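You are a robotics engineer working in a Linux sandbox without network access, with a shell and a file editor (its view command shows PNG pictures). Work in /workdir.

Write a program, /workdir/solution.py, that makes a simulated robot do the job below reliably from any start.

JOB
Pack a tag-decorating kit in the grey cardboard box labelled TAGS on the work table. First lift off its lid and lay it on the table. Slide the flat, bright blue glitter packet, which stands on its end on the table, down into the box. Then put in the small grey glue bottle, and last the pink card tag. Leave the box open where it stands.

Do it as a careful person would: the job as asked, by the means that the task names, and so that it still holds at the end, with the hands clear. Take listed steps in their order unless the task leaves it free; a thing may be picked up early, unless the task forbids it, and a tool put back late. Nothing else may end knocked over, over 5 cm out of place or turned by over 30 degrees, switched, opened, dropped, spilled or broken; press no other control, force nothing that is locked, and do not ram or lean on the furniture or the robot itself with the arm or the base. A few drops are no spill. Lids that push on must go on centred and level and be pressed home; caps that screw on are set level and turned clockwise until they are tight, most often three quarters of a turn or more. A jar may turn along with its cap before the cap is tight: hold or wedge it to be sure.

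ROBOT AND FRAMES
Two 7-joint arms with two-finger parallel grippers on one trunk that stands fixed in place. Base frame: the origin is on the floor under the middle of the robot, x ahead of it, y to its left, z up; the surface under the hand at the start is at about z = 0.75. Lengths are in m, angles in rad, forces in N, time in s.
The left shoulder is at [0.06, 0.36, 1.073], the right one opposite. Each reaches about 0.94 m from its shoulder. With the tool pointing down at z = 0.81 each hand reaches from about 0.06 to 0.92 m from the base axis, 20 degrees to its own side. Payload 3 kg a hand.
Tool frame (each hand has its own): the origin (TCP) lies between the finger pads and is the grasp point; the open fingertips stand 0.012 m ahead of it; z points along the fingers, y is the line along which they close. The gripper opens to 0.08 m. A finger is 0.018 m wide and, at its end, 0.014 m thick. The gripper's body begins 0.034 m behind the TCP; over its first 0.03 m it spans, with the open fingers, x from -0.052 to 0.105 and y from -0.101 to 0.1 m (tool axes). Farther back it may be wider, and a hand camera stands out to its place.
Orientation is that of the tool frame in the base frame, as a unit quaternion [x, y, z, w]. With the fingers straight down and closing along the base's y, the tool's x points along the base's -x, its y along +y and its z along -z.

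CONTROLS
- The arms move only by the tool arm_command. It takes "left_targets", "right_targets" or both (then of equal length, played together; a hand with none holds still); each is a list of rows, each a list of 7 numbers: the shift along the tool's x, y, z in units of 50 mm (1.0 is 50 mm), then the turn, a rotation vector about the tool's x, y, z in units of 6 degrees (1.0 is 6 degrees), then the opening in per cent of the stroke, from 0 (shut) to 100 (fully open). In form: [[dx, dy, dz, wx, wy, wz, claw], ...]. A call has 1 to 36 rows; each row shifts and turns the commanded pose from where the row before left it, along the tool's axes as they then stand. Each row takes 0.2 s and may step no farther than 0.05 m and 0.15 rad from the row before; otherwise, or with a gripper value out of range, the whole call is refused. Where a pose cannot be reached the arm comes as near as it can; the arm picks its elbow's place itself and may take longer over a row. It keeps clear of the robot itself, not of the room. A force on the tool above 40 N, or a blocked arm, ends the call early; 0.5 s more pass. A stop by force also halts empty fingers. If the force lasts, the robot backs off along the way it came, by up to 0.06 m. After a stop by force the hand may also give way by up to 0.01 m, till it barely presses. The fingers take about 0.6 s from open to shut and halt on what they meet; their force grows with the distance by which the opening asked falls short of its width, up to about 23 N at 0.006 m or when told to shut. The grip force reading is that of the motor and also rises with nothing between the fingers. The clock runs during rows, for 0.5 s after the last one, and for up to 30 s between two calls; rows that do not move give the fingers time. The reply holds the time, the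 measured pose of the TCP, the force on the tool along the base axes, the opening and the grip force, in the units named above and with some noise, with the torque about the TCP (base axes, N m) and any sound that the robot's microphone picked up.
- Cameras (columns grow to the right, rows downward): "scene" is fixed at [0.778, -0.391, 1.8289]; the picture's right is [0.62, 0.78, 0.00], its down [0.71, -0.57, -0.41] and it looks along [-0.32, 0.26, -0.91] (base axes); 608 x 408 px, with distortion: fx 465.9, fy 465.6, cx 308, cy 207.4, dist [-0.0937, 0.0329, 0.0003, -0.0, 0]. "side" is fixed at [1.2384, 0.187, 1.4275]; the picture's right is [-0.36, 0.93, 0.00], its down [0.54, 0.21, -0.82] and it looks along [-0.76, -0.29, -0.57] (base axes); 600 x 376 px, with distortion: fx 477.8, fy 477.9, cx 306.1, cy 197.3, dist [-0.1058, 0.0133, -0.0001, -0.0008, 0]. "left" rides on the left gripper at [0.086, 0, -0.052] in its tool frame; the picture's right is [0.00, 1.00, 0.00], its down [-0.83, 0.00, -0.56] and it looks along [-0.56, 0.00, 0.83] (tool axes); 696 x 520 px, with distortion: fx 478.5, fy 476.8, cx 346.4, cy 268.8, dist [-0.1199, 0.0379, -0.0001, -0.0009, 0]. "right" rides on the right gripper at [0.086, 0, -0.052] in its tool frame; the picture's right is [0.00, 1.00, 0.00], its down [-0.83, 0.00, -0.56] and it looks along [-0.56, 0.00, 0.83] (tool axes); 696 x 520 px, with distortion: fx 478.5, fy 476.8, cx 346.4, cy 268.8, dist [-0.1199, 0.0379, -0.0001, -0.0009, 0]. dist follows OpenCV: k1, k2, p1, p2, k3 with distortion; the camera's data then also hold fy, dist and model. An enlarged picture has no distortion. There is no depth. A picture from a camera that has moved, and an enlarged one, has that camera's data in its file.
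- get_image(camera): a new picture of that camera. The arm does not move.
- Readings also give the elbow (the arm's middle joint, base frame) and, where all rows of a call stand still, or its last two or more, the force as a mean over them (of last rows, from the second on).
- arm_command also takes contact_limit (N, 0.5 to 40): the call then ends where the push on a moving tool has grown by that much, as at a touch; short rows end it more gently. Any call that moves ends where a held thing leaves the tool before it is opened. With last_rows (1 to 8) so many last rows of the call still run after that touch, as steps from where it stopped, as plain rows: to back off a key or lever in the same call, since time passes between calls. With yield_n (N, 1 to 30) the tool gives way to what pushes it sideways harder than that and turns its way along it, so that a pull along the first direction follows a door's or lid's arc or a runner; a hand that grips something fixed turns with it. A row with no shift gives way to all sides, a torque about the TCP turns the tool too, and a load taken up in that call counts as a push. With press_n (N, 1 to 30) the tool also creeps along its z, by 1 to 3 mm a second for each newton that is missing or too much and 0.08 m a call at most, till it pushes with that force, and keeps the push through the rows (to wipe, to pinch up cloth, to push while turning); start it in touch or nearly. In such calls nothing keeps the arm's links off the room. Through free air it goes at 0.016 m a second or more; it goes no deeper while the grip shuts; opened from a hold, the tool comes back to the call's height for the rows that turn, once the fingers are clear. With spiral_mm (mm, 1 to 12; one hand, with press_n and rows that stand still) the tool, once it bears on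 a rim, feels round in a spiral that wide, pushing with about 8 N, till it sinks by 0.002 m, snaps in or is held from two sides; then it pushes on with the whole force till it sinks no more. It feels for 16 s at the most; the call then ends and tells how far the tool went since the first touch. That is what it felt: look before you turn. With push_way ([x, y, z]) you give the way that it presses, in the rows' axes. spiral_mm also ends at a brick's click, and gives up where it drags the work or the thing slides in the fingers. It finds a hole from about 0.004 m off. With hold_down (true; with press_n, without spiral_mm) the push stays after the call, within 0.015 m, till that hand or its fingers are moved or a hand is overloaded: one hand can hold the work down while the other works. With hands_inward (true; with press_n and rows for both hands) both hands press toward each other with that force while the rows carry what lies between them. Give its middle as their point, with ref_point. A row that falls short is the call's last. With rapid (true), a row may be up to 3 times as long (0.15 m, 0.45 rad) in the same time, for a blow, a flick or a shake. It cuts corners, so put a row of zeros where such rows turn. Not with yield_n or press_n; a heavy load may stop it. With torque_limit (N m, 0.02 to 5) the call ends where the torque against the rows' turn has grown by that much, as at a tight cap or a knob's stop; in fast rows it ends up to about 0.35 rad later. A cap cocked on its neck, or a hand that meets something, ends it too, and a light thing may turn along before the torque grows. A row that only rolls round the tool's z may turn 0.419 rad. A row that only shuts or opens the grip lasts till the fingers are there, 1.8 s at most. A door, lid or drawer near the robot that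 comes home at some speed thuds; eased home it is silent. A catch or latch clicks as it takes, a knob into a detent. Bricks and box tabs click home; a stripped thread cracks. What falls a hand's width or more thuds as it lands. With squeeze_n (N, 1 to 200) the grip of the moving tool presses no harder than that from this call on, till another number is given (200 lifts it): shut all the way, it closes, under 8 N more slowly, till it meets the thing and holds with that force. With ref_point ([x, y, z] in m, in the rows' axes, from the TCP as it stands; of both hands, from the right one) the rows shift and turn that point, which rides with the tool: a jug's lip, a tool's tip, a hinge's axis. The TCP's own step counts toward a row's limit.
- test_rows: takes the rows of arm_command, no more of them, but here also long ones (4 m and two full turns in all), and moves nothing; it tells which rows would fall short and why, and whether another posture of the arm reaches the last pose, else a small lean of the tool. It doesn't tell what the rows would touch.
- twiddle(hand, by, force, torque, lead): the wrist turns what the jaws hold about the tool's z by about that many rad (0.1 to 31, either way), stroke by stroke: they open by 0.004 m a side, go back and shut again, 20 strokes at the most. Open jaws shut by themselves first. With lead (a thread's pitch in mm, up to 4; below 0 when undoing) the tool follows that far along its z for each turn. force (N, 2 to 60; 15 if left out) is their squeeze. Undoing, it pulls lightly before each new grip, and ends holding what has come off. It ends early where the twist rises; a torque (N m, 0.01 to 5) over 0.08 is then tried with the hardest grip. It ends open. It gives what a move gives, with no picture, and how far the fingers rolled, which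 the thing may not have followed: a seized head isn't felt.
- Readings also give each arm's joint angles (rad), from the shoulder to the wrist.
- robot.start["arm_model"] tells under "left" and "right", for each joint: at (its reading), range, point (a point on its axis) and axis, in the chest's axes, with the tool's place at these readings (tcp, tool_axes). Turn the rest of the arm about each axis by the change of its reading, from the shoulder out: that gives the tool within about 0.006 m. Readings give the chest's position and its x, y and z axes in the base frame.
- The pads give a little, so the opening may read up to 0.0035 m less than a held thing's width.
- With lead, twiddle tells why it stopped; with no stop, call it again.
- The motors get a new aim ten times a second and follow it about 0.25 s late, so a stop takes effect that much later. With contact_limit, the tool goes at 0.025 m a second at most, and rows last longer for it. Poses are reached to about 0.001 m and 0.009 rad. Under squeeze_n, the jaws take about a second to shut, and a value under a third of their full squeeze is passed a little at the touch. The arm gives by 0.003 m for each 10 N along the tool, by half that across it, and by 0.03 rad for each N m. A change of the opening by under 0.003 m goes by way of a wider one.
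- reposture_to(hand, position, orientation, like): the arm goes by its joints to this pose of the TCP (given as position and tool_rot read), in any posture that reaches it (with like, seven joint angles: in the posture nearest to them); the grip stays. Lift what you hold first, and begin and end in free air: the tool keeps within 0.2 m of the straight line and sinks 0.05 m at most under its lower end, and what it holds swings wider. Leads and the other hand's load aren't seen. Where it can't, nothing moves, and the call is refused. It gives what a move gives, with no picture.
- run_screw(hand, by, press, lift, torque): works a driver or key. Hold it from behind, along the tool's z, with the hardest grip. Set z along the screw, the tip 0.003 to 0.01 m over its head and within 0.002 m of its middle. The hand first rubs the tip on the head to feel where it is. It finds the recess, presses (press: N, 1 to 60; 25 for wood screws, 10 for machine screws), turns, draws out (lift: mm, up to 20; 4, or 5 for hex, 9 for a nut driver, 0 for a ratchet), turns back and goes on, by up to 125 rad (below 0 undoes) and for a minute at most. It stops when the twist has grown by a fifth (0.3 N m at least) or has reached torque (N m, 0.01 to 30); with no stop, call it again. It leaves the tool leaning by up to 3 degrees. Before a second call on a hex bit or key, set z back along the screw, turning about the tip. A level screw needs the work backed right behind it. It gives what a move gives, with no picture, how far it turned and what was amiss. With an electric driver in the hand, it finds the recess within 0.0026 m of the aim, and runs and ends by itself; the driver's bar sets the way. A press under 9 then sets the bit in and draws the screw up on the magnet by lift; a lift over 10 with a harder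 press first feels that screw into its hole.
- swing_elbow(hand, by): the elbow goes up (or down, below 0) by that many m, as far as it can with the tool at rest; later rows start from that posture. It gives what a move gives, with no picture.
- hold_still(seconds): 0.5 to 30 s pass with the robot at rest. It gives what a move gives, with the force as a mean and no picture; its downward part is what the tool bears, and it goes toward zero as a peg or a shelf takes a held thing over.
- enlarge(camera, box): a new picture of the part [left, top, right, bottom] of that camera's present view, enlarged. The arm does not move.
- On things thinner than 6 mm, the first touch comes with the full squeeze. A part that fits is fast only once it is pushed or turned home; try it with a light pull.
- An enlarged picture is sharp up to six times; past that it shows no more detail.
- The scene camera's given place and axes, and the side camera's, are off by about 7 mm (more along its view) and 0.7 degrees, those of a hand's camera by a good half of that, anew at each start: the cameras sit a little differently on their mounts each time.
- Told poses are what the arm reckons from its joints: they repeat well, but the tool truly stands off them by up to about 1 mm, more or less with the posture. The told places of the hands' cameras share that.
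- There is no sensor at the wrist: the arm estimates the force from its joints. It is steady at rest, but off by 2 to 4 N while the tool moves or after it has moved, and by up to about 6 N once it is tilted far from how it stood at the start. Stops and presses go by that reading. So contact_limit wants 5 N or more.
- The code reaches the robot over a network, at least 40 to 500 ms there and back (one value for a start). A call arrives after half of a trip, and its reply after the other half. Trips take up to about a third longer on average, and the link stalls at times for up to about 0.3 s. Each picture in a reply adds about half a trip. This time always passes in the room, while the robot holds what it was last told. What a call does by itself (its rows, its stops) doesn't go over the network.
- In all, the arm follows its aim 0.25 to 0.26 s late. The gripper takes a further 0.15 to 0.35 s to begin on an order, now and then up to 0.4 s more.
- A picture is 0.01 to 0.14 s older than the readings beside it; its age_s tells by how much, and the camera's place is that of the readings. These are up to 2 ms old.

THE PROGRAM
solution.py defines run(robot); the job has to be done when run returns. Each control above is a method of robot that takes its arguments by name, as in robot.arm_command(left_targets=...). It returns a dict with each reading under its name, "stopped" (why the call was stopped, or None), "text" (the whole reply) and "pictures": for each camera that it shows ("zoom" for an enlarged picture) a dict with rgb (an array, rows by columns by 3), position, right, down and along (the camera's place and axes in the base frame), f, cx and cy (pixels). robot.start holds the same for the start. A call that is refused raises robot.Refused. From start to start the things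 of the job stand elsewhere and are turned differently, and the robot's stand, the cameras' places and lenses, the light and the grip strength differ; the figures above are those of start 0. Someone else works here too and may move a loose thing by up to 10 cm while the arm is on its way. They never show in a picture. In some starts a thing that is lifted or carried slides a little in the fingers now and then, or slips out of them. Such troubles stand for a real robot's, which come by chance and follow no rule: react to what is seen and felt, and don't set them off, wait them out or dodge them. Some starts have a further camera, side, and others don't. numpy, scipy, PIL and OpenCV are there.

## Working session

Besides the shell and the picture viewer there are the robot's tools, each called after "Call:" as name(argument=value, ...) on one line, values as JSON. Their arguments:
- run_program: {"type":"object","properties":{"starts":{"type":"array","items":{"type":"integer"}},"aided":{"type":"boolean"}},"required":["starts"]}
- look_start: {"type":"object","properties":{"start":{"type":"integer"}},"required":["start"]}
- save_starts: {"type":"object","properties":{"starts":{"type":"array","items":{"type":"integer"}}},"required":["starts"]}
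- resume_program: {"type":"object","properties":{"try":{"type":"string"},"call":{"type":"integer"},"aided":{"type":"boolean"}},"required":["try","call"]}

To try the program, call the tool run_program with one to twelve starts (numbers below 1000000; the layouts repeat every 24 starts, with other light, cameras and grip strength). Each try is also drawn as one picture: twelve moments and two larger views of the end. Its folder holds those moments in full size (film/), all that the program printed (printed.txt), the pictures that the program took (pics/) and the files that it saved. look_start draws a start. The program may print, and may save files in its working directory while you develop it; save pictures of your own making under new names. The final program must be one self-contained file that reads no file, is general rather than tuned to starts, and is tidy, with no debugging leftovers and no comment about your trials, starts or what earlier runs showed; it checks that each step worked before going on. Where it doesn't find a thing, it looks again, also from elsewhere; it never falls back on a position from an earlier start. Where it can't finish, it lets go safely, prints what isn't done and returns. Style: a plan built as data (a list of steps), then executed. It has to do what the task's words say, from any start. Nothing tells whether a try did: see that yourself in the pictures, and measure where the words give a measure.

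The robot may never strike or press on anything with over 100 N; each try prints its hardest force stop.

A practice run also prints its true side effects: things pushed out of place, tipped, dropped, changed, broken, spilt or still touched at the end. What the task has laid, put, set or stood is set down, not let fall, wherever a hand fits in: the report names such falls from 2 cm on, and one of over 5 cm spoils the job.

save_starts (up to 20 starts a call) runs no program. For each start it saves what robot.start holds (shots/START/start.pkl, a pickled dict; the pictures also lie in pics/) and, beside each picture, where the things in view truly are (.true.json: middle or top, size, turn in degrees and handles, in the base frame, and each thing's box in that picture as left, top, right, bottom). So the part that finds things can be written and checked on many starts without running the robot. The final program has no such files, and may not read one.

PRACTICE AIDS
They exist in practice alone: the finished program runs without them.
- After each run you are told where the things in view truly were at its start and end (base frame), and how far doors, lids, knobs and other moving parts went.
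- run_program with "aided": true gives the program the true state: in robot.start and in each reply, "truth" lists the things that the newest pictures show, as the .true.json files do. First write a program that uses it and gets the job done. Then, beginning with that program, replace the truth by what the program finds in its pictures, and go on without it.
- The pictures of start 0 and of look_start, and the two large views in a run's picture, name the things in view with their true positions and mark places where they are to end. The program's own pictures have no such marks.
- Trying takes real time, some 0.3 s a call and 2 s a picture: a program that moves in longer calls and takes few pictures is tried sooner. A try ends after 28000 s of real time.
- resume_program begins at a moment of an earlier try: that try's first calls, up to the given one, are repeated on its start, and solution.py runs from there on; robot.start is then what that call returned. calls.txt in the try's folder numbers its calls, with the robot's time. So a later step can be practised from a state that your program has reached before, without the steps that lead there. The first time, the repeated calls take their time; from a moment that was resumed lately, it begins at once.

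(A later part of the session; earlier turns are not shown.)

Call:
run_program(starts=[48,54,57,59,63,67,68,50,51,53,55,56], aided=true)

```text
start 48: the program ran to its end; ended at 424 s after 171 calls; force stops 0; side effects: none; picture: runs/019_start48/film.png
truly, at the start (base frame, m): grey tag box lid middle [0.552, -0.053, 0.882], turned -132.0 degrees; work table top [0.78, -0.05, 0.75], turned -90.0 degrees; blue glitter pack middle [0.443, -0.561, 0.806], turned 105.0 degrees; small glue bottle middle [0.589, 0.207, 0.792], turned 44.0 degrees; pink card tag middle [0.585, 0.109, 0.75], turned 146.0 degrees; grey tag box middle [0.552, -0.053, 0.82], turned -132.0 degrees
truly, at the end (base frame, m): grey tag box lid middle [0.482, 0.28, 0.761], turned -121.0 degrees; work table top [0.78, -0.05, 0.75], turned -90.0 degrees; blue glitter pack middle [0.538, -0.068, 0.81], turned 138.0 degrees; small glue bottle middle [0.59, -0.041, 0.796], turned 7.0 degrees; pink card tag middle [0.579, -0.03, 0.803], turned 48.0 degrees; blue glued book block middle [0.503, 0.61, 0.786], turned 3.0 degrees; punch lever middle [0.736, -0.65, 0.844], turned to -0.0 degrees (shut 0.0, open 13.0); rust glued book block middle [0.5, 0.61, 0.762], turned 0.0 degrees; rubber stamp middle [0.655, 0.545, 0.789], turned -90.0 degrees; teal painted board middle [0.5, -0.71, 0.751], turned -86.0 degrees; index card middle [0.635, 0.65, 0.75], turned -90.0 degrees
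truly, parts that move: punch lever turns from 0 (shut) to 13 (open) degrees: -0 at the start, -0 to -0 on the way, -0 at the end; wide green page turns from 156 (shut) to 15 (open) degrees: 15 at the start, 15 to 15 on the way, 15 at the end; pink and orange flap turns from 0 (shut) to 180 (open) degrees: 0 at the start, 0 to 0 on the way, 0 at the end; rust orange flap turns from 0 (shut) to 180 (open) degrees: 0 at the start, 0 to 0 on the way, 0 at the end; punch pin slides from 0 (shut) to 9 (open) mm: 0 at the start, 0 to 0 on the way, 0 at the end; green fold-out flap turns from 0 (shut) to 180 (open) degrees: 0 at the start, 0 to 0 on the way, 0 at the end; narrow green page turns from 159 (shut) to 18 (open) degrees: 159 at the start, 159 to 159 on the way, 159 at the end; left table drawer slides from 0 (shut) to 320 (open) mm: 0 at the start, 0 to 0 on the way, 0 at the end
5 done;  calls 171 sim 424.2 real 464

start 54: the program ran to its end; ended at 196 s after 90 calls; force stops 0; side effects: none; picture: runs/019_start54/film.png
truly, at the start (base frame, m): grey tag box lid middle [0.501, -0.105, 0.882], turned -105.0 degrees; work table top [0.83, -0.1, 0.75], turned -90.0 degrees; blue glitter pack middle [0.467, -0.246, 0.806], turned 46.0 degrees; small glue bottle middle [0.519, 0.216, 0.792], turned 29.0 degrees; pink card tag middle [0.563, 0.022, 0.75], turned 105.0 degrees
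truly, at the end (base frame, m): grey tag box lid middle [0.501, -0.105, 0.882], turned -105.0 degrees; work table top [0.83, -0.1, 0.75], turned -90.0 degrees; blue glitter pack middle [0.467, -0.246, 0.806], turned 46.0 degrees; small glue bottle middle [0.519, 0.216, 0.792], turned 29.0 degrees; pink card tag middle [0.563, 0.022, 0.75], turned 105.0 degrees; blue glued book block middle [0.553, 0.56, 0.786], turned 3.0 degrees; rust glued book block middle [0.55, 0.56, 0.762], turned 0.0 degrees; punch lever middle [0.786, -0.7, 0.844], turned to -0.0 degrees (shut 0.0, open 13.0)
truly, parts that move: punch lever turns from 0 (shut) to 13 (open) degrees: -0 at the start, -0 to -0 on the way, -0 at the end
1 done; Trouble: the box is no longer where it was | Trouble: the box is no longer where it was | Trouble: the box is no longer where it was | Trouble: the box is no longer where it was | Not done: lay the lid on the table; slide the glitter packet into the box; put the glue bottle into the box; p calls 90 sim 196.3 real 250

start 57: the program ran to its end; ended at 334 s after 152 calls; force stops 0; side effects: none; picture: runs/019_start57/film.png
truly, at the start (base frame, m): grey tag box lid middle [0.477, -0.242, 0.882], turned 155.0 degrees; work table top [0.78, -0.05, 0.75], turned -90.0 degrees; blue glitter pack middle [0.471, -0.415, 0.806], turned -13.0 degrees; small glue bottle middle [0.375, 0.258, 0.792], turned 25.0 degrees; pink card tag middle [0.413, 0.076, 0.75], turned 115.0 degrees; grey tag box middle [0.477, -0.242, 0.82], turned 155.0 degrees; wooden paste brush middle [0.7, 0.16, 0.758], turned -88.0 degrees; beige card tag middle [0.7, -0.49, 0.75], turned -90.0 degrees; punch lever middle [0.736, -0.65, 0.844],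 turned to -0.0 degrees (shut 0.0, open 13.0); grey cover board middle [0.795, 0.1, 0.754], turned -87.0 degrees; paste dish middle [0.78, 0.24, 0.762], turned -90.0 degrees; red flat brush middle [0.714, -0.06, 0.758], turned -86.0 degrees
truly, at the end (base frame, m): grey tag box lid middle [0.538, 0.202, 0.761], turned 150.0 degrees; work table top [0.78, -0.05, 0.75], turned -90.0 degrees; blue glitter pack middle [0.459, -0.234, 0.81], turned 65.0 degrees; small glue bottle middle [0.498, -0.271, 0.796], turned 52.0 degrees; pink card tag middle [0.508, -0.26, 0.803], turned -24.0 degrees; blue glued book block middle [0.503, 0.61, 0.786], turned 3.0 degrees; punch lever middle [0.736, -0.65, 0.844], turned to -0.0 degrees (shut 0.0, open 13.0); rust glued book block middle [0.5, 0.61, 0.762], turned 0.0 degrees; rubber stamp middle [0.655, 0.545, 0.789], turned -90.0 degrees; teal painted board middle [0.5, -0.71, 0.751], turned -86.0 degrees; index card middle [0.635, 0.65, 0.75], turned -90.0 degrees
truly, parts that move: punch lever turns from 0 (shut) to 13 (open) degrees: -0 at the start, -0 to -0 on the way, -0 at the end; left table drawer slides from 0 (shut) to 320 (open) mm: 0 at the start, 0 to 0 on the way, 0 at the end
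5 done;  calls 152 sim 334.0 real 397

start 59: the program ran to its end; ended at 364 s after 157 calls; force stops 0; side effects: none; picture: runs/019_start59/film.png
truly, at the start (base frame, m): grey tag box lid middle [0.501, -0.313, 0.882], turned 42.0 degrees; work table top [0.83, -0.1, 0.75], turned -90.0 degrees; blue glitter pack middle [0.639, -0.291, 0.806], turned 7.0 degrees; grey box top [0.501, -0.313, 0.754], turned 42.0 degrees; small glue bottle middle [0.516, 0.227, 0.792], turned -74.0 degrees; pink card tag middle [0.609, 0.109, 0.75], turned 33.0 degrees; grey tag box middle [0.501, -0.313, 0.82], turned 42.0 degrees
truly, at the end (base frame, m): grey tag box lid middle [0.53, -0.059, 0.761], turned 60.0 degrees; work table top [0.83, -0.1, 0.75], turned -90.0 degrees; blue glitter pack middle [0.515, -0.3, 0.81], turned -48.0 degrees; small glue bottle middle [0.462, -0.321, 0.796], turned 22.0 degrees; pink card tag middle [0.488, -0.353, 0.801], turned 42.0 degrees; blue glued book block middle [0.553, 0.56, 0.786], turned 3.0 degrees; rust glued book block middle [0.55, 0.56, 0.762], turned 0.0 degrees; punch lever middle [0.786, -0.7, 0.844], turned to -0.0 degrees (shut 0.0, open 13.0)
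truly, parts that move: punch lever turns from 0 (shut) to 13 (open) degrees: -0 at the start, -0 to -0 on the way, -0 at the end; wide green page turns from 156 (shut) to 15 (open) degrees: 15 at the start, 15 to 15 on the way, 15 at the end; pink and orange flap turns from 0 (shut) to 180 (open) degrees: 0 at the start, 0 to 0 on the way, 0 at the end; rust orange flap turns from 0 (shut) to 180 (open) degrees: 0 at the start, 0 to 0 on the way, 0 at the end; green fold-out flap turns from 0 (shut) to 180 (open) degrees: 0 at the start, 0 to 0 on the way, 0 at the end; red orange flap turns from 0 (shut) to 180 (open) degrees: 0 at the start, 0 to 0 on the way, 0 at the end; left table drawer slides from 0 (shut) to 320 (open) mm: 0 at the start, 0 to 0 on the way, 0 at the end
5 done;  calls 157 sim 364.3 real 422

start 63: the program ran to its end; ended at 158 s after 76 calls; force stops 0; side effects: none; picture: runs/019_start63/film.png
truly, at the start (base frame, m): grey tag box lid middle [0.535, -0.339, 0.882], turned 97.0 degrees; work table top [0.78, -0.1, 0.75], turned -90.0 degrees; blue glitter pack middle [0.414, -0.459, 0.806], turned -159.0 degrees; small glue bottle middle [0.521, -0.036, 0.792], turned 110.0 degrees; pink card tag middle [0.42, 0.249, 0.75], turned -180.0 degrees; grey tag box middle [0.535, -0.339, 0.82], turned 97.0 degrees; wooden paste brush middle [0.7, 0.11, 0.758], turned -88.0 degrees; red flat brush middle [0.714, -0.11, 0.758], turned -86.0 degrees; grey cover board middle [0.795, 0.05, 0.754], turned -87.0 degrees
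truly, at the end (base frame, m): grey tag box lid middle [0.561, 0.26, 0.761], turned 90.0 degrees; work table top [0.78, -0.1, 0.75], turned -90.0 degrees; blue glitter pack middle [0.532, -0.318, 0.81], turned -173.0 degrees; small glue bottle middle [0.521, -0.036, 0.792], turned 110.0 degrees; pink card tag middle [0.42, 0.249, 0.75], turned -180.0 degrees; blue glued book block middle [0.503, 0.56, 0.786], turned 3.0 degrees; rust glued book block middle [0.5, 0.56, 0.762], turned 0.0 degrees; punch lever middle [0.736, -0.7, 0.844], turned to -0.0 degrees (shut 0.0, open 13.0); rubber stamp middle [0.655, 0.495, 0.789], turned -90.0 degrees; index card middle [0.635, 0.6, 0.75], turned -90.0 degrees; grey tag box middle [0.535, -0.339, 0.82], turned 97.0 degrees; teal painted board middle [0.5, -0.76, 0.751], turned -86.0 degrees
truly, parts that move: punch lever turns from 0 (shut) to 13 (open) degrees: -0 at the start, -0 to -0 on the way, -0 at the end; punch pin slides from 0 (shut) to 9 (open) mm: 0 at the start, 0 to 0 on the way, 0 at the end; journal front cover turns from 90 (shut) to 0 (open) degrees: 88.7 at the start, 88.7 to 88.7 on the way, 88.7 at the end; cream journal page turns from 89 (shut) to 5 (open) degrees: 88.9 at the start, 88.9 to 88.9 on the way, 88.9 at the end; lilac journal page turns from 89 (shut) to 7 (open) degrees: 89.2 at the start, 89.2 to 89.2 on the way, 89.2 at the end
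3 done; Trouble: the glue bottle cannot be grasped where it is | Trouble: the glue bottle cannot be grasped where it is | Trouble: the glue bottle cannot be grasped where it is | Trouble: the glue bottle cannot be grasped where it is | Not done: put the glue bottle into the box; put the card tag into the box calls 76 sim 157.8 real 217

start 67: the program ran to its end; ended at 352 s after 146 calls; force stops 0; side effects: none; picture: runs/019_start67/film.png
truly, at the start (base frame, m): grey tag box lid middle [0.44, 0.025, 0.882], turned -37.0 degrees; work table top [0.78, 0.0, 0.75], turned -90.0 degrees; blue glitter pack middle [0.493, -0.217, 0.806], turned -63.0 degrees; small glue bottle middle [0.384, 0.298, 0.792], turned -96.0 degrees; pink card tag middle [0.437, 0.435, 0.75], turned -72.0 degrees; green paint dish middle [0.8, -0.15, 0.762], turned -90.0 degrees; red flat brush middle [0.714, -0.01, 0.758], turned -86.0 degrees; grey tag box middle [0.44, 0.025, 0.82], turned -37.0 degrees; black glass paperweight middle [0.861, -0.334, 0.787], turned -90.0 degrees; cream cover board middle [0.802, -0.013, 0.754], turned -87.0 degrees
truly, at the end (base frame, m): grey tag box lid middle [0.58, 0.26, 0.761], turned -75.0 degrees; work table top [0.78, 0.0, 0.75], turned -90.0 degrees; blue glitter pack middle [0.422, 0.038, 0.81], turned -127.0 degrees; small glue bottle middle [0.478, 0.021, 0.796], turned -86.0 degrees; pink card tag middle [0.472, 0.007, 0.803], turned -37.0 degrees; blue glued book block middle [0.503, 0.66, 0.786], turned 3.0 degrees; punch lever middle [0.736, -0.6, 0.844], turned to -0.0 degrees (shut 0.0, open 13.0); rust glued book block middle [0.5, 0.66, 0.762], turned 0.0 degrees; rubber stamp middle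 [0.655, 0.595, 0.789], turned -90.0 degrees; teal painted board middle [0.5, -0.66, 0.751], turned -86.0 degrees
truly, parts that move: punch lever turns from 0 (shut) to 13 (open) degrees: -0 at the start, -0 to -0 on the way, -0 at the end; right table drawer slides from 0 (shut) to 320 (open) mm: 0 at the start, 0 to 0 on the way, 0 at the end; wide green page turns from 156 (shut) to 15 (open) degrees: 15 at the start, 15 to 15 on the way, 15 at the end
5 done;  calls 146 sim 351.8 real 405

start 68: the program ran to its end; ended at 344 s after 153 calls; force stops 0; side effects: none; picture: runs/019_start68/film.png
truly, at the start (base frame, m): grey tag box lid middle [0.446, -0.186, 0.882], turned -86.0 degrees; work table top [0.78, -0.05, 0.75], turned -90.0 degrees; blue glitter pack middle [0.607, -0.584, 0.806], turned 65.0 degrees; small glue bottle middle [0.559, -0.176, 0.792], turned 107.0 degrees; pink card tag middle [0.409, 0.111, 0.75], turned -31.0 degrees; grey tag box middle [0.446, -0.186, 0.82], turned -86.0 degrees; red flat brush middle [0.714, -0.06, 0.758], turned -86.0 degrees
truly, at the end (base frame, m): grey tag box lid middle [0.46, 0.319, 0.761], turned -90.0 degrees; work table top [0.78, -0.05, 0.75], turned -90.0 degrees; blue glitter pack middle [0.447, -0.205, 0.81], turned 4.0 degrees; small glue bottle middle [0.424, -0.152, 0.796], turned 100.0 degrees; pink card tag middle [0.465, -0.146, 0.801], turned -87.0 degrees; blue glued book block middle [0.503, 0.61, 0.786], turned 3.0 degrees; punch lever middle [0.736, -0.65, 0.844], turned to -0.0 degrees (shut 0.0, open 13.0); rust glued book block middle [0.5, 0.61, 0.762], turned 0.0 degrees; rubber stamp middle [0.655, 0.545, 0.789], turned -90.0 degrees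; teal painted board middle [0.5, -0.71, 0.751], turned -86.0 degrees; index card middle [0.635, 0.65, 0.75], turned -90.0 degrees
truly, parts that move: punch lever turns from 0 (shut) to 13 (open) degrees: -0 at the start, -0 to -0 on the way, -0 at the end; heat tool switch slides from 0 (shut) to 9 (open) mm: 0 at the start, 0 to 0 on the way, 0 at the end; punch pin slides from 0 (shut) to 9 (open) mm: 0 at the start, 0 to 0 on the way, 0 at the end; left table drawer slides from 0 (shut) to 320 (open) mm: 0 at the start, 0 to 0 on the way, 0 at the end
5 done;  calls 153 sim 343.8 real 423

start 50: the program ran to its end; ended at 360 s after 156 calls; force stops 0; side effects: none; picture: runs/019_start50/film.png
truly, at the start (base frame, m): grey tag box lid middle [0.635, 0.015, 0.882], turned -96.0 degrees; work table top [0.83, -0.1, 0.75], turned -90.0 degrees; blue glitter pack middle [0.571, -0.33, 0.806], turned -86.0 degrees; small glue bottle middle [0.441, -0.199, 0.792], turned -150.0 degrees; pink card tag middle [0.491, 0.068, 0.75], turned -52.0 degrees; grey tag box middle [0.635, 0.015, 0.82], turned -96.0 degrees; wooden paste brush middle [0.75, 0.11, 0.758], turned -88.0 degrees
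truly, at the end (base frame, m): grey tag box lid middle [0.53, 0.28, 0.761], turned -121.0 degrees; work table top [0.83, -0.1, 0.75], turned -90.0 degrees; blue glitter pack middle [0.632, -0.006, 0.81], turned 174.0 degrees; grey box top [0.635, 0.015, 0.754], turned -96.0 degrees; small glue bottle middle [0.657, 0.045, 0.796], turned -121.0 degrees; pink card tag middle [0.642, 0.05, 0.803], turned -96.0 degrees; blue glued book block middle [0.553, 0.56, 0.786], turned 3.0 degrees; rust glued book block middle [0.55, 0.56, 0.762], turned 0.0 degrees; punch lever middle [0.786, -0.7, 0.844], turned to -0.0 degrees (shut 0.0, open 13.0)
truly, parts that move: punch lever turns from 0 (shut) to 13 (open) degrees: -0 at the start, -0 to -0 on the way, -0 at the end; green fold-out flap turns from 0 (shut) to 180 (open) degrees: 0 at the start, 0 to 0 on the way, 0 at the end; wide green page turns from 156 (shut) to 15 (open) degrees: 15 at the start, 15 to 15 on the way, 15 at the end; journal front cover turns from 90 (shut) to 0 (open) degrees: 88.7 at the start, 88.7 to 88.7 on the way, 88.7 at the end; cream journal page turns from 89 (shut) to 5 (open) degrees: 88.9 at the start, 88.9 to 88.9 on the way, 88.9 at the end; lilac journal page turns from 89 (shut) to 7 (open) degrees: 89.2 at the start, 89.2 to 89.2 on the way, 89.2 at the end; peach journal page turns from 90 (shut) to 9 (open) degrees: 89.4 at the start, 89.4 to 89.4 on the way, 89.4 at the end; magenta doily page turns from 155 (shut) to 13 (open) degrees: 13.3 at the start, 13.3 to 13.3 on the way, 13.3 at the end
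5 done;  calls 156 sim 359.8 real 421

start 51: the program ran to its end; ended at 560 s after 263 calls; force stops 0; side effects: none; picture: runs/019_start51/film.png
truly, at the start (base frame, m): grey tag box lid middle [0.509, -0.17, 0.882], turned -39.0 degrees; work table top [0.83, -0.05, 0.75], turned -90.0 degrees; blue glitter pack middle [0.604, -0.345, 0.806], turned -166.0 degrees; small glue bottle middle [0.472, -0.026, 0.792], turned 91.0 degrees; pink card tag middle [0.47, 0.144, 0.75], turned -84.0 degrees; grey tag box middle [0.509, -0.17, 0.82], turned -39.0 degrees
truly, at the end (base frame, m): grey tag box lid middle [0.63, 0.178, 0.761], turned -75.0 degrees; work table top [0.83, -0.05, 0.75], turned -90.0 degrees; blue glitter pack middle [0.493, -0.157, 0.81], turned -129.0 degrees; small glue bottle middle [0.547, -0.176, 0.796], turned 20.0 degrees; pink card tag middle [0.526, -0.209, 0.801], turned -39.0 degrees; blue glued book block middle [0.553, 0.61, 0.786], turned 3.0 degrees; rust glued book block middle [0.55, 0.61, 0.762], turned 0.0 degrees; teal painted board middle [0.55, -0.71, 0.751], turned -86.0 degrees; punch lever middle [0.786, -0.65, 0.844], turned to -0.0 degrees (shut 0.0, open 13.0); rubber stamp middle [0.705, 0.545, 0.789], turned -90.0 degrees
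truly, parts that move: punch lever turns from 0 (shut) to 13 (open) degrees: -0 at the start, -0 to -0 on the way, -0 at the end; punch pin slides from 0 (shut) to 9 (open) mm: 0 at the start, 0 to 0 on the way, 0 at the end; left table drawer slides from 0 (shut) to 320 (open) mm: 0 at the start, 0 to 0 on the way, 0 at the end
5 done; Trouble: stopped in row 5 (right hand): the held thing left the tool; the commanded pose is now the measured o | Trouble: stopped in row 1 (right hand): the held thing left the tool; the commanded pose is now the measured o | Trouble: stopped in row 15 (right hand): the held thing left the tool; the commanded pose is now the measured  calls 263 sim 560.4 real 621

start 53: the program ran to its end; ended at 343 s after 155 calls; force stops 0; side effects: none; picture: runs/019_start53/film.png
truly, at the start (base frame, m): grey tag box lid middle [0.493, -0.083, 0.882], turned -160.0 degrees; work table top [0.83, -0.05, 0.75], turned -90.0 degrees; blue glitter pack middle [0.633, -0.278, 0.806], turned -122.0 degrees; small glue bottle middle [0.654, 0.082, 0.792], turned 65.0 degrees; pink card tag middle [0.463, 0.251, 0.75], turned 9.0 degrees; grey tag box middle [0.493, -0.083, 0.82], turned -160.0 degrees
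truly, at the end (base frame, m): grey tag box lid middle [0.589, 0.36, 0.761], turned 150.0 degrees; work table top [0.83, -0.05, 0.75], turned -90.0 degrees; blue glitter pack middle [0.514, -0.074, 0.81], turned -70.0 degrees; small glue bottle middle [0.47, -0.112, 0.796], turned 0.0 degrees; pink card tag middle [0.452, -0.075, 0.802], turned 20.0 degrees; blue glued book block middle [0.553, 0.61, 0.786], turned 3.0 degrees; rust glued book block middle [0.55, 0.61, 0.762], turned 0.0 degrees; teal painted board middle [0.55, -0.71, 0.751], turned -86.0 degrees; punch lever middle [0.786, -0.65, 0.844], turned to -0.0 degrees (shut 0.0, open 13.0); rubber stamp middle [0.705, 0.545, 0.789], turned -90.0 degrees
truly, parts that move: punch lever turns from 0 (shut) to 13 (open) degrees: -0 at the start, -0 to -0 on the way, -0 at the end; wide green page turns from 156 (shut) to 15 (open) degrees: 15 at the start, 15 to 15 on the way, 15 at the end; magenta doily page turns from 155 (shut) to 13 (open) degrees: 13.3 at the start, 13.3 to 13.3 on the way, 13.3 at the end; journal front cover turns from 90 (shut) to 0 (open) degrees: 88.7 at the start, 88.7 to 88.7 on the way, 88.7 at the end; cream journal page turns from 89 (shut) to 5 (open) degrees: 88.9 at the start, 88.9 to 88.9 on the way, 88.9 at the end; journal back cover turns from 90 (shut) to 180 (open) degrees: 89.7 at the start, 89.7 to 89.7 on the way, 89.7 at the end; lilac journal page turns from 89 (shut) to 7 (open) degrees: 89.2 at the start, 89.2 to 89.2 on the way, 89.2 at the end; left table drawer slides from 0 (shut) to 320 (open) mm: 0 at the start, 0 to 0 on the way, 0 at the end
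5 done;  calls 155 sim 343.4 real 417

start 55: the program ran to its end; ended at 345 s after 149 calls; force stops 0; side effects: none; picture: runs/019_start55/film.png
truly, at the start (base frame, m): grey tag box lid middle [0.577, -0.128, 0.882], turned 59.0 degrees; work table top [0.88, -0.05, 0.75], turned -90.0 degrees; blue glitter pack middle [0.71, -0.402, 0.806], turned -9.0 degrees; small glue bottle middle [0.589, 0.126, 0.792], turned -148.0 degrees; pink card tag middle [0.622, 0.258, 0.75], turned -142.0 degrees; grey tag box middle [0.577, -0.128, 0.82], turned 59.0 degrees; wooden paste brush middle [0.8, 0.16, 0.758], turned -88.0 degrees
truly, at the end (base frame, m): grey tag box lid middle [0.719, -0.1, 0.761], turned 90.0 degrees; work table top [0.88, -0.05, 0.75], turned -90.0 degrees; blue glitter pack middle [0.59, -0.11, 0.81], turned 149.0 degrees; grey box top [0.578, -0.127, 0.754], turned 59.0 degrees; small glue bottle middle [0.545, -0.146, 0.796], turned 177.0 degrees; pink card tag middle [0.578, -0.168, 0.801], turned -121.0 degrees; blue glued book block middle [0.603, 0.61, 0.786], turned 3.0 degrees; rust glued book block middle [0.6, 0.61, 0.762], turned 0.0 degrees; teal painted board middle [0.6, -0.71, 0.751], turned -86.0 degrees
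truly, parts that move: punch lever turns from 0 (shut) to 13 (open) degrees: -0 at the start, -0 to -0 on the way, -0 at the end; punch pin slides from 0 (shut) to 9 (open) mm: 0 at the start, 0 to 0 on the way, 0 at the end; green fold-out flap turns from 0 (shut) to 180 (open) degrees: 0 at the start, 0 to 0 on the way, 0 at the end; red orange flap turns from 0 (shut) to 180 (open) degrees: 0 at the start, 0 to 0 on the way, 0 at the end; pink and orange flap turns from 0 (shut) to 180 (open) degrees: 0 at the start, 0 to 0 on the way, 0 at the end; rust orange flap turns from 0 (shut) to 180 (open) degrees: 0 at the start, 0 to 0 on the way, 0 at the end; left table drawer slides from 0 (shut) to 320 (open) mm: 0 at the start, 0 to 0 on the way, 0 at the end
5 done;  calls 149 sim 344.9 real 412

start 56: the program ran to its end; ended at 367 s after 152 calls; force stops 0; side effects: none; picture: runs/019_start56/film.png
truly, at the start (base frame, m): grey tag box lid middle [0.671, 0.011, 0.882], turned 106.0 degrees; work table top [0.88, -0.05, 0.75], turned -90.0 degrees; blue glitter pack middle [0.506, -0.596, 0.806], turned 102.0 degrees; small glue bottle middle [0.515, 0.046, 0.792], turned -5.0 degrees; pink card tag middle [0.6, 0.227, 0.75], turned 130.0 degrees; grey tag box middle [0.671, 0.011, 0.82], turned 106.0 degrees
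truly, at the end (base frame, m): grey tag box lid middle [0.577, -0.322, 0.761], turned 106.0 degrees; work table top [0.88, -0.05, 0.75], turned -90.0 degrees; blue glitter pack middle [0.666, 0.031, 0.81], turned 16.0 degrees; grey box top [0.671, 0.011, 0.754], turned 106.0 degrees; small glue bottle middle [0.699, -0.015, 0.796], turned -16.0 degrees; pink card tag middle [0.686, -0.022, 0.803], turned 106.0 degrees; blue glued book block middle [0.603, 0.61, 0.786], turned 3.0 degrees; rust glued book block middle [0.6, 0.61, 0.762], turned 0.0 degrees; teal painted board middle [0.6, -0.71, 0.751], turned -86.0 degrees
truly, parts that move: pink and orange flap turns from 0 (shut) to 180 (open) degrees: 0 at the start, 0 to 0 on the way, 0 at the end; rust orange flap turns from 0 (shut) to 180 (open) degrees: 0 at the start, 0 to 0 on the way, 0 at the end; punch lever turns from 0 (shut) to 13 (open) degrees: -0 at the start, -0 to -0 on the way, -0 at the end; red orange flap turns from 0 (shut) to 180 (open) degrees: 0 at the start, 0 to 0 on the way, 0 at the end; punch pin slides from 0 (shut) to 9 (open) mm: 0 at the start, 0 to 0 on the way, 0 at the end; green fold-out flap turns from 0 (shut) to 180 (open) degrees: 0 at the start, 0 to 0 on the way, 0 at the end; left table drawer slides from 0 (shut) to 320 (open) mm: 0 at the start, 0 to 0 on the way, 0 at the end
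5 done;  calls 152 sim 366.6 real 445
```

```bash
cd /workdir && ls && wc -l src/*.py && cat runs/019_start54/log.txt | head -80
```

```text
__pycache__
build.sh
dev
ed.py
mont.py
mt.py
pics
runs
shots
solution.py
src
st.py
start0
tab.py
  414 src/a_vision.py
  195 src/b_arms.py
  170 src/c_scene.py
  802 src/d_steps.py
 1581 total
[   2.1 c1]   l [ 469.9   99.5 1220. ] [ 0.2 12.1 -0.1] err [-0.1 -0.5  0. ] 0.3 F [ 1.5  0.8 -0.1] op 0.0801   
[   2.1 c1]   r [ 469.7 -520.1 1220.4] [-0.2 11.8 -0.2] err [-0.3 -0.1  0.4] 0.4 F [-2.2 -0.9 -0.9] op 0.0801   
[   6.5 c4]   l [ 470.1  420.2 1219.8] [ 0.1 12.1 -0. ] err [ 0.1  0.2 -0.2] 0.1 F [ 0.7  0.5 -0.4] op 0.0801   
[   6.5 c4]   r [ 470.  -199.3 1219.4] [ 0.1 11.9  0.2] err [ 0.   0.7 -0.6] 0.3 F [-0.5 -0.6 -2.2] op 0.0801   
[  12.1 c7]   r [ 500.8 -600.1 1169.6] [-0.1  0.  -0. ] err [ 0.8 -0.1 -0.4] 0.1 F [-1.7  0.5 -2.1] op 0.0801   
[  16.8 c8]   l [589.   62.9 959.5] [-118.7    9.9    0.1] err [-0.4 -0.4  0.9] 0.1 F [ 0.8 -0.4  1. ] op 0.0801   
[  21.1 c10]   l [ 547.1   36.  1021.8] [-33.8  19.7   0.3] err [ 0.1  0.1 -0.1] 0.4 F [ 0.2 -0.1  0.1] op 0.0801   
[  25.4 c12]   l [537.7 -13.9 959.4] [51.2 10.1 -0.2] err [-0.4 -0.   0.8] 0.3 F [0.5 0.7 0.5] op 0.0801   
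[  25.4 c13] calibrate left card tag True m0.98 s0.86 [563.7  22.  750.4] TRUE [563.  22. 750.] 105.0 tilt 0
[  30.7 c14]   l [ 499.8  600.  1169.5] [ 0.  -0.2  0.1] err [-0.2  0.  -0.5] 0.3 F [ 1.8 -1.1 -0.1] op 0.0801   
[  35.5 c15]   r [ 469.3  -68.9 1028.6] [-54.9   9.9  -0.2] err [-0.8 -0.4  0.4] 0.2 F [-0.1 -1.8 -2.2] op 0.0801   
[  39.6 c17]   r [ 475.4 -118.9 1091.8] [30.3 20.  -0.3] err [-0.6 -0.1  0.3] 0.3 F [-2.5 -1.8 -0.2] op 0.0801   
[  43.7 c19]   r [ 516.5 -149.1 1028.1] [115.3  10.1  -0. ] err [-0.2 -0.3 -0.1] 0.2 F [-0.2  0.2 -0.6] op 0.0801   
[  43.7 c20] calibrate right shut box True m0.94 s0.99 [ 501.3 -104.5  820. ] TRUE [ 501. -105.  882.] -105.0 tilt 0
[  48.0 c21]   r [ 496.8 -106.9 1013.8] [30.2 20.  -0.1] err [-0.4  0.   0.1] 0.1 F [-1.5 -1.  -1.3] op 0.0801   
[  48.0 c22] follow shut box True m1.00 s1.00 [ 501.4 -104.5  820. ] x75.0 up1 moved 0.0 TRUE [ 501. -105.  882.] -105.0 tilt 0
[  50.9 c23]   r [559.9  19.6 944.5] [37.3 20.1  0.1] err [0.  0.5 0.4] 0.2 F [-0.9 -2.2  0.5] op 0.0801   
[  50.9 c24] follow card tag True m1.00 s1.00 [563.3  22.2 750.4] x-75.3 up0 moved 0.5 TRUE [563.  22. 750.] 105.0 tilt 0
[  55.7 c25]   r [ 462.5 -246.9  998.8] [15.7 19.9  0. ] err [-0.6 -0.1 -0.4] 0.1 F [-3.   0.5  0.4] op 0.0801   
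[  55.7 c26] follow glitter packet True m1.00 s1.00 [ 467.2 -245.8  805.5] x46.3 up1 moved 0.6 TRUE [ 467. -246.  806.] 46.0 tilt 0
[  61.2 c27]   r [ 499.6 -600.4 1170.1] [ 0.1 -0.1 -0.1] err [-0.4 -0.4  0.1] 0.2 F [-0.3 -0.7 -2.6] op 0.0801   
[  65.0 c28]   l [514.1 218.6 985.8] [-17.1  20.    0.1] err [ 0.3  0.3 -0.4] 0.3 F [ 0.3 -0.9  0.1] op 0.0801   
[  65.0 c29] follow glue bottle True m1.00 s1.00 [519.6 216.4 792.5] x7.9 up1 moved 1.2 TRUE [519. 216. 792.] 29.0 tilt 0
[  65.0 c29] edge 0.41000000000000014 0.0 [array([ 0.1, -1.3,  6.5,  4.4, -3.4,  0.1]), array([  2.3,  -1.6,  -3.7, -13.6,  -2.5,   0.2])]
[  65.0 c29] > straddle_lid
[  70.0 c30]   l [ 500.2  600.2 1169.7] [-0.3 -0.1  0.1] err [ 0.2  0.2 -0.3] 0.4 F [ 1.1 -0.2 -0.5] op 0.0801   
[  70.0 c31] > lid_place
[  70.0 c32] < lid_place [650. 220. 761.  90.  80.  18.  18.] cpu 1.4
[  76.3 c33]   l [ 541.2   42.3 1030.2] [-105.1  -17.5   -0.2] err [ 0.3 -0.3 -0.4] 0.5 F [ 0.6  0.9 -0.8] op 0.0441   
[  76.3 c33]   r [ 461.9 -251.5 1030.4] [ 74.9 -17.8  -0.1] err [ 0.   0.  -0.2] 0.2 F [-0.4 -0.8 -2.6] op 0.0441   
[  77.8 c34]   l [531.    4.1 940.1] [-105.2  -18.1   -0. ] err [ 0.5  0.2 -0.5] 0.2 F [ 1.   1.  -0.5] op 0.0441   
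[  77.8 c34]   r [ 472.  -213.4  940.1] [ 74.8 -17.9  -0.1] err [-0.2 -0.5 -0.5] 0.2 F [-0.7  0.9 -2. ] op 0.0441   
[  77.8 c36] follow shut box True m0.99 s0.72 [ 501.7 -105.2  820. ] x74.7 up1 moved 0.8 TRUE [ 501. -105.  882.] -105.0 tilt 0
[  81.6 c37]   l [531.1   4.1 890.9] [-105.1  -18.    -0.1] err [-0.2  1.   0.3] 0.3 F [1.8 0.6 0.7] op 0.0441 {'contact_limit': 12}  
[  81.6 c37]   r [ 471.9 -213.4  890.8] [ 74.9 -17.9  -0.1] err [-0.2  0.1  0.2] 0.3 F [ 1.3 -0.2 -1.2] op 0.0441 {'contact_limit': 12}  
[  81.6 c39] follow shut box False m1.00 s0.33 [ 501.7 -105.2  820. ] x74.7 up1 moved 0.0 TRUE [ 501. -105.  882.] -105.0 tilt 0
[  81.6 c39] ! Trouble in straddle_lid the box is no longer where it was
[  81.6 c39] TROUBLE the box is no longer where it was
[  85.4 c40]   l [ 531.3    3.3 1029.7] [-105.1  -18.    -0.1] err [ 0.1 -0.1 -0.3] 0.2 F [ 0.8 -0.2 -2.4] op 0.0441   
[  87.7 c41]   r [ 472.  -214.3 1029.9] [ 74.8 -17.9   0.1] err [-0.  -0.8 -0.1] 0.1 F [-0.9 -1.2 -3.3] op 0.0441   
[  92.7 c42]   l [ 500.8  600.  1170.3] [-0.3  0.2 -0.1] err [0.8 0.  0.3] 0.4 F [ 1.  -0.4 -0.4] op 0.0801   
[  96.6 c43]   r [ 497.7 -107.5 1013.6] [29.9 19.7 -0.1] err [ 0.2  0.1 -0.1] 0.3 F [-0.9 -0.2 -0.7] op 0.0801   
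[  96.6 c44] follow shut box True m1.00 s1.00 [ 501.3 -104.4  820. ] x75.0 up1 moved 0.9 TRUE [ 501. -105.  882.] -105.0 tilt 0
[  96.6 c44] > straddle_lid
[ 101.0 c45]   r [ 499.3 -600.6 1170. ] [-0.   0.3 -0. ] err [-0.7 -0.6  0. ] 0.3 F [-0.8  0.1 -1.7] op 0.0801   
[ 101.0 c46] > lid_place
[ 101.0 c47] < lid_place [650. 220. 761.  90.  80.  18.  18.] cpu 1.4
[ 107.2 c48]   l [ 541.6   41.5 1030.3] [-105.2  -18.1   -0.1] err [ 0.9 -1.2 -0.3] 0.2 F [ 1.6  0.6 -0.4] op 0.0441   
[ 107.2 c48]   r [ 461.6 -251.5 1029.7] [ 74.8 -17.9  -0.1] err [-0.3 -0.1 -0.9] 0.2 F [-1.1 -1.7 -3. ] op 0.0441   
[ 108.7 c49]   l [531.1   3.9 940.8] [-105.1  -18.    -0.1] err [ 0.7 -0.2  0.2] 0.1 F [ 0.8  0.4 -0.7] op 0.0441   
[ 108.7 c49]   r [ 472.7 -212.7  940.6] [ 74.8 -17.9  -0.1] err [ 0.5  0.1 -0. ] 0.2 F [-0.4  0.2 -2.2] op 0.0441   
[ 108.7 c51] follow shut box True m0.99 s0.72 [ 501.7 -105.1  820. ] x74.8 up1 moved 0.8 TRUE [ 501. -105.  882.] -105.0 tilt 0
[ 112.4 c52]   l [532.1   3.1 890.4] [-105.1  -18.    -0.1] err [ 1.  -0.2 -0.2] 0.2 F [1.  0.3 0.6] op 0.0441 {'contact_limit': 12}  
[ 112.4 c52]   r [ 472.5 -213.   890.9] [ 74.8 -17.9  -0.1] err [0.3 0.4 0.3] 0.2 F [-0.5 -0.1 -2.4] op 0.0441 {'contact_limit': 12}  
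[ 112.4 c54] follow shut box False m1.00 s0.33 [ 501.7 -105.1  820. ] x74.8 up1 moved 0.0 TRUE [ 501. -105.  882.] -105.0 tilt 0
[ 112.4 c54] ! Trouble in straddle_lid the box is no longer where it was
[ 112.4 c54] TROUBLE the box is no longer where it was
[ 116.1 c55]   l [ 531.4    2.9 1029.6] [-105.1  -18.    -0.1] err [ 0.1 -0.3 -0.4] 0.1 F [ 1.1  1.3 -1.3] op 0.0441   
[ 118.4 c56]   r [ 471.8 -214.  1029.5] [ 74.8 -17.9  -0.1] err [-0.5 -0.7 -0.5] 0.1 F [-0.3  0.6 -2.5] op 0.0441   
[ 123.6 c57]   l [ 501.1  599.6 1170.1] [-0.2  0.1  0. ] err [ 1.1 -0.4  0.1] 0.3 F [0.2 0.2 0. ] op 0.0801   
[ 127.6 c58]   r [ 497.4 -107.4 1013.4] [30.  20.1  0.1] err [-0.1  0.1 -0.3] 0.1 F [-2.3 -2.   0. ] op 0.0801   
[ 127.6 c59] follow shut box True m1.00 s1.00 [ 501.3 -104.3  820. ] x75.0 up1 moved 0.8 TRUE [ 501. -105.  882.] -105.0 tilt 0
[ 127.6 c59] > straddle_lid
[ 132.0 c60]   r [ 500.  -600.1 1168.7] [ 0.2 -0.2 -0.2] err [ 0.  -0.1 -1.3] 0.4 F [-1.6 -1.   0.4] op 0.0801   
[ 132.0 c61] > lid_place
[ 132.0 c62] < lid_place [650. 220. 761.  90.  80.  18.  18.] cpu 1.6
[ 138.7 c63]   l [ 541.8   41.5 1030.2] [-105.2  -18.    -0. ] err [ 0.9 -1.2 -0.4] 0.2 F [ 1.2  1.2 -1.5] op 0.0441   
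[ 138.7 c63]   r [ 462.4 -251.  1030.3] [ 75.  -18.1  -0. ] err [ 0.6  0.4 -0.3] 0.2 F [-0.1 -0.9 -0.4] op 0.0441   
[ 140.2 c64]   l [531.3   3.9 940.6] [-105.1  -18.     0. ] err [ 0.8 -0.2 -0. ] 0.0 F [ 0.8  0.4 -1.2] op 0.0441   
[ 140.2 c64]   r [ 473.2 -213.4  940.1] [ 75.  -18.1  -0. ] err [ 1.  -0.7 -0.5] 0.2 F [ 0.6 -1.8 -1.8] op 0.0441   
[ 140.2 c66] follow shut box True m1.00 s0.72 [ 501.5 -105.2  820. ] x74.7 up1 moved 0.9 TRUE [ 501. -105.  882.] -105.0 tilt 0
[ 144.2 c67]   l [531.6   3.3 890.8] [-105.1  -18.     0. ] err [0.4 0.3 0.2] 0.3 F [ 0.6  0.9 -0.1] op 0.0441 {'contact_limit': 12}  
[ 144.2 c67]   r [ 472.6 -213.2  890.7] [ 74.5 -18.1   0. ] err [0.8 0.3 0.1] 0.2 F [ 0.3 -0.1 -0.5] op 0.0441 {'contact_limit': 12}  
[ 144.2 c69] follow shut box False m1.00 s0.32 [ 501.5 -105.2  820. ] x74.7 up1 moved 0.0 TRUE [ 501. -105.  882.] -105.0 tilt 0
[ 144.2 c69] ! Trouble in straddle_lid the box is no longer where it was
[ 144.2 c69] TROUBLE the box is no longer where it was
[ 147.9 c70]   l [ 531.8    3.5 1029.9] [-105.1  -18.     0. ] err [ 0.5  0.4 -0.1] 0.2 F [-0.3 -0.2 -1.9] op 0.0441   
[ 150.3 c71]   r [ 472.2 -213.6 1029.9] [ 74.5 -18.1   0. ] err [ 0.2 -0.2 -0.1] 0.1 F [-1.3  0.2 -2.7] op 0.0441   
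[ 155.4 c72]   l [ 501.7  599.7 1170. ] [ 0.  0. -0.] err [ 1.7 -0.3  0. ] 0.0 F [ 0.3 -0.3  0.4] op 0.0801   
[ 159.4 c73]   r [ 497.3 -107.  1013.5] [30.2 19.9 -0.1] err [-0.   0.7 -0.2] 0.2 F [-2.2 -0.3 -0.7] op 0.0801   
```

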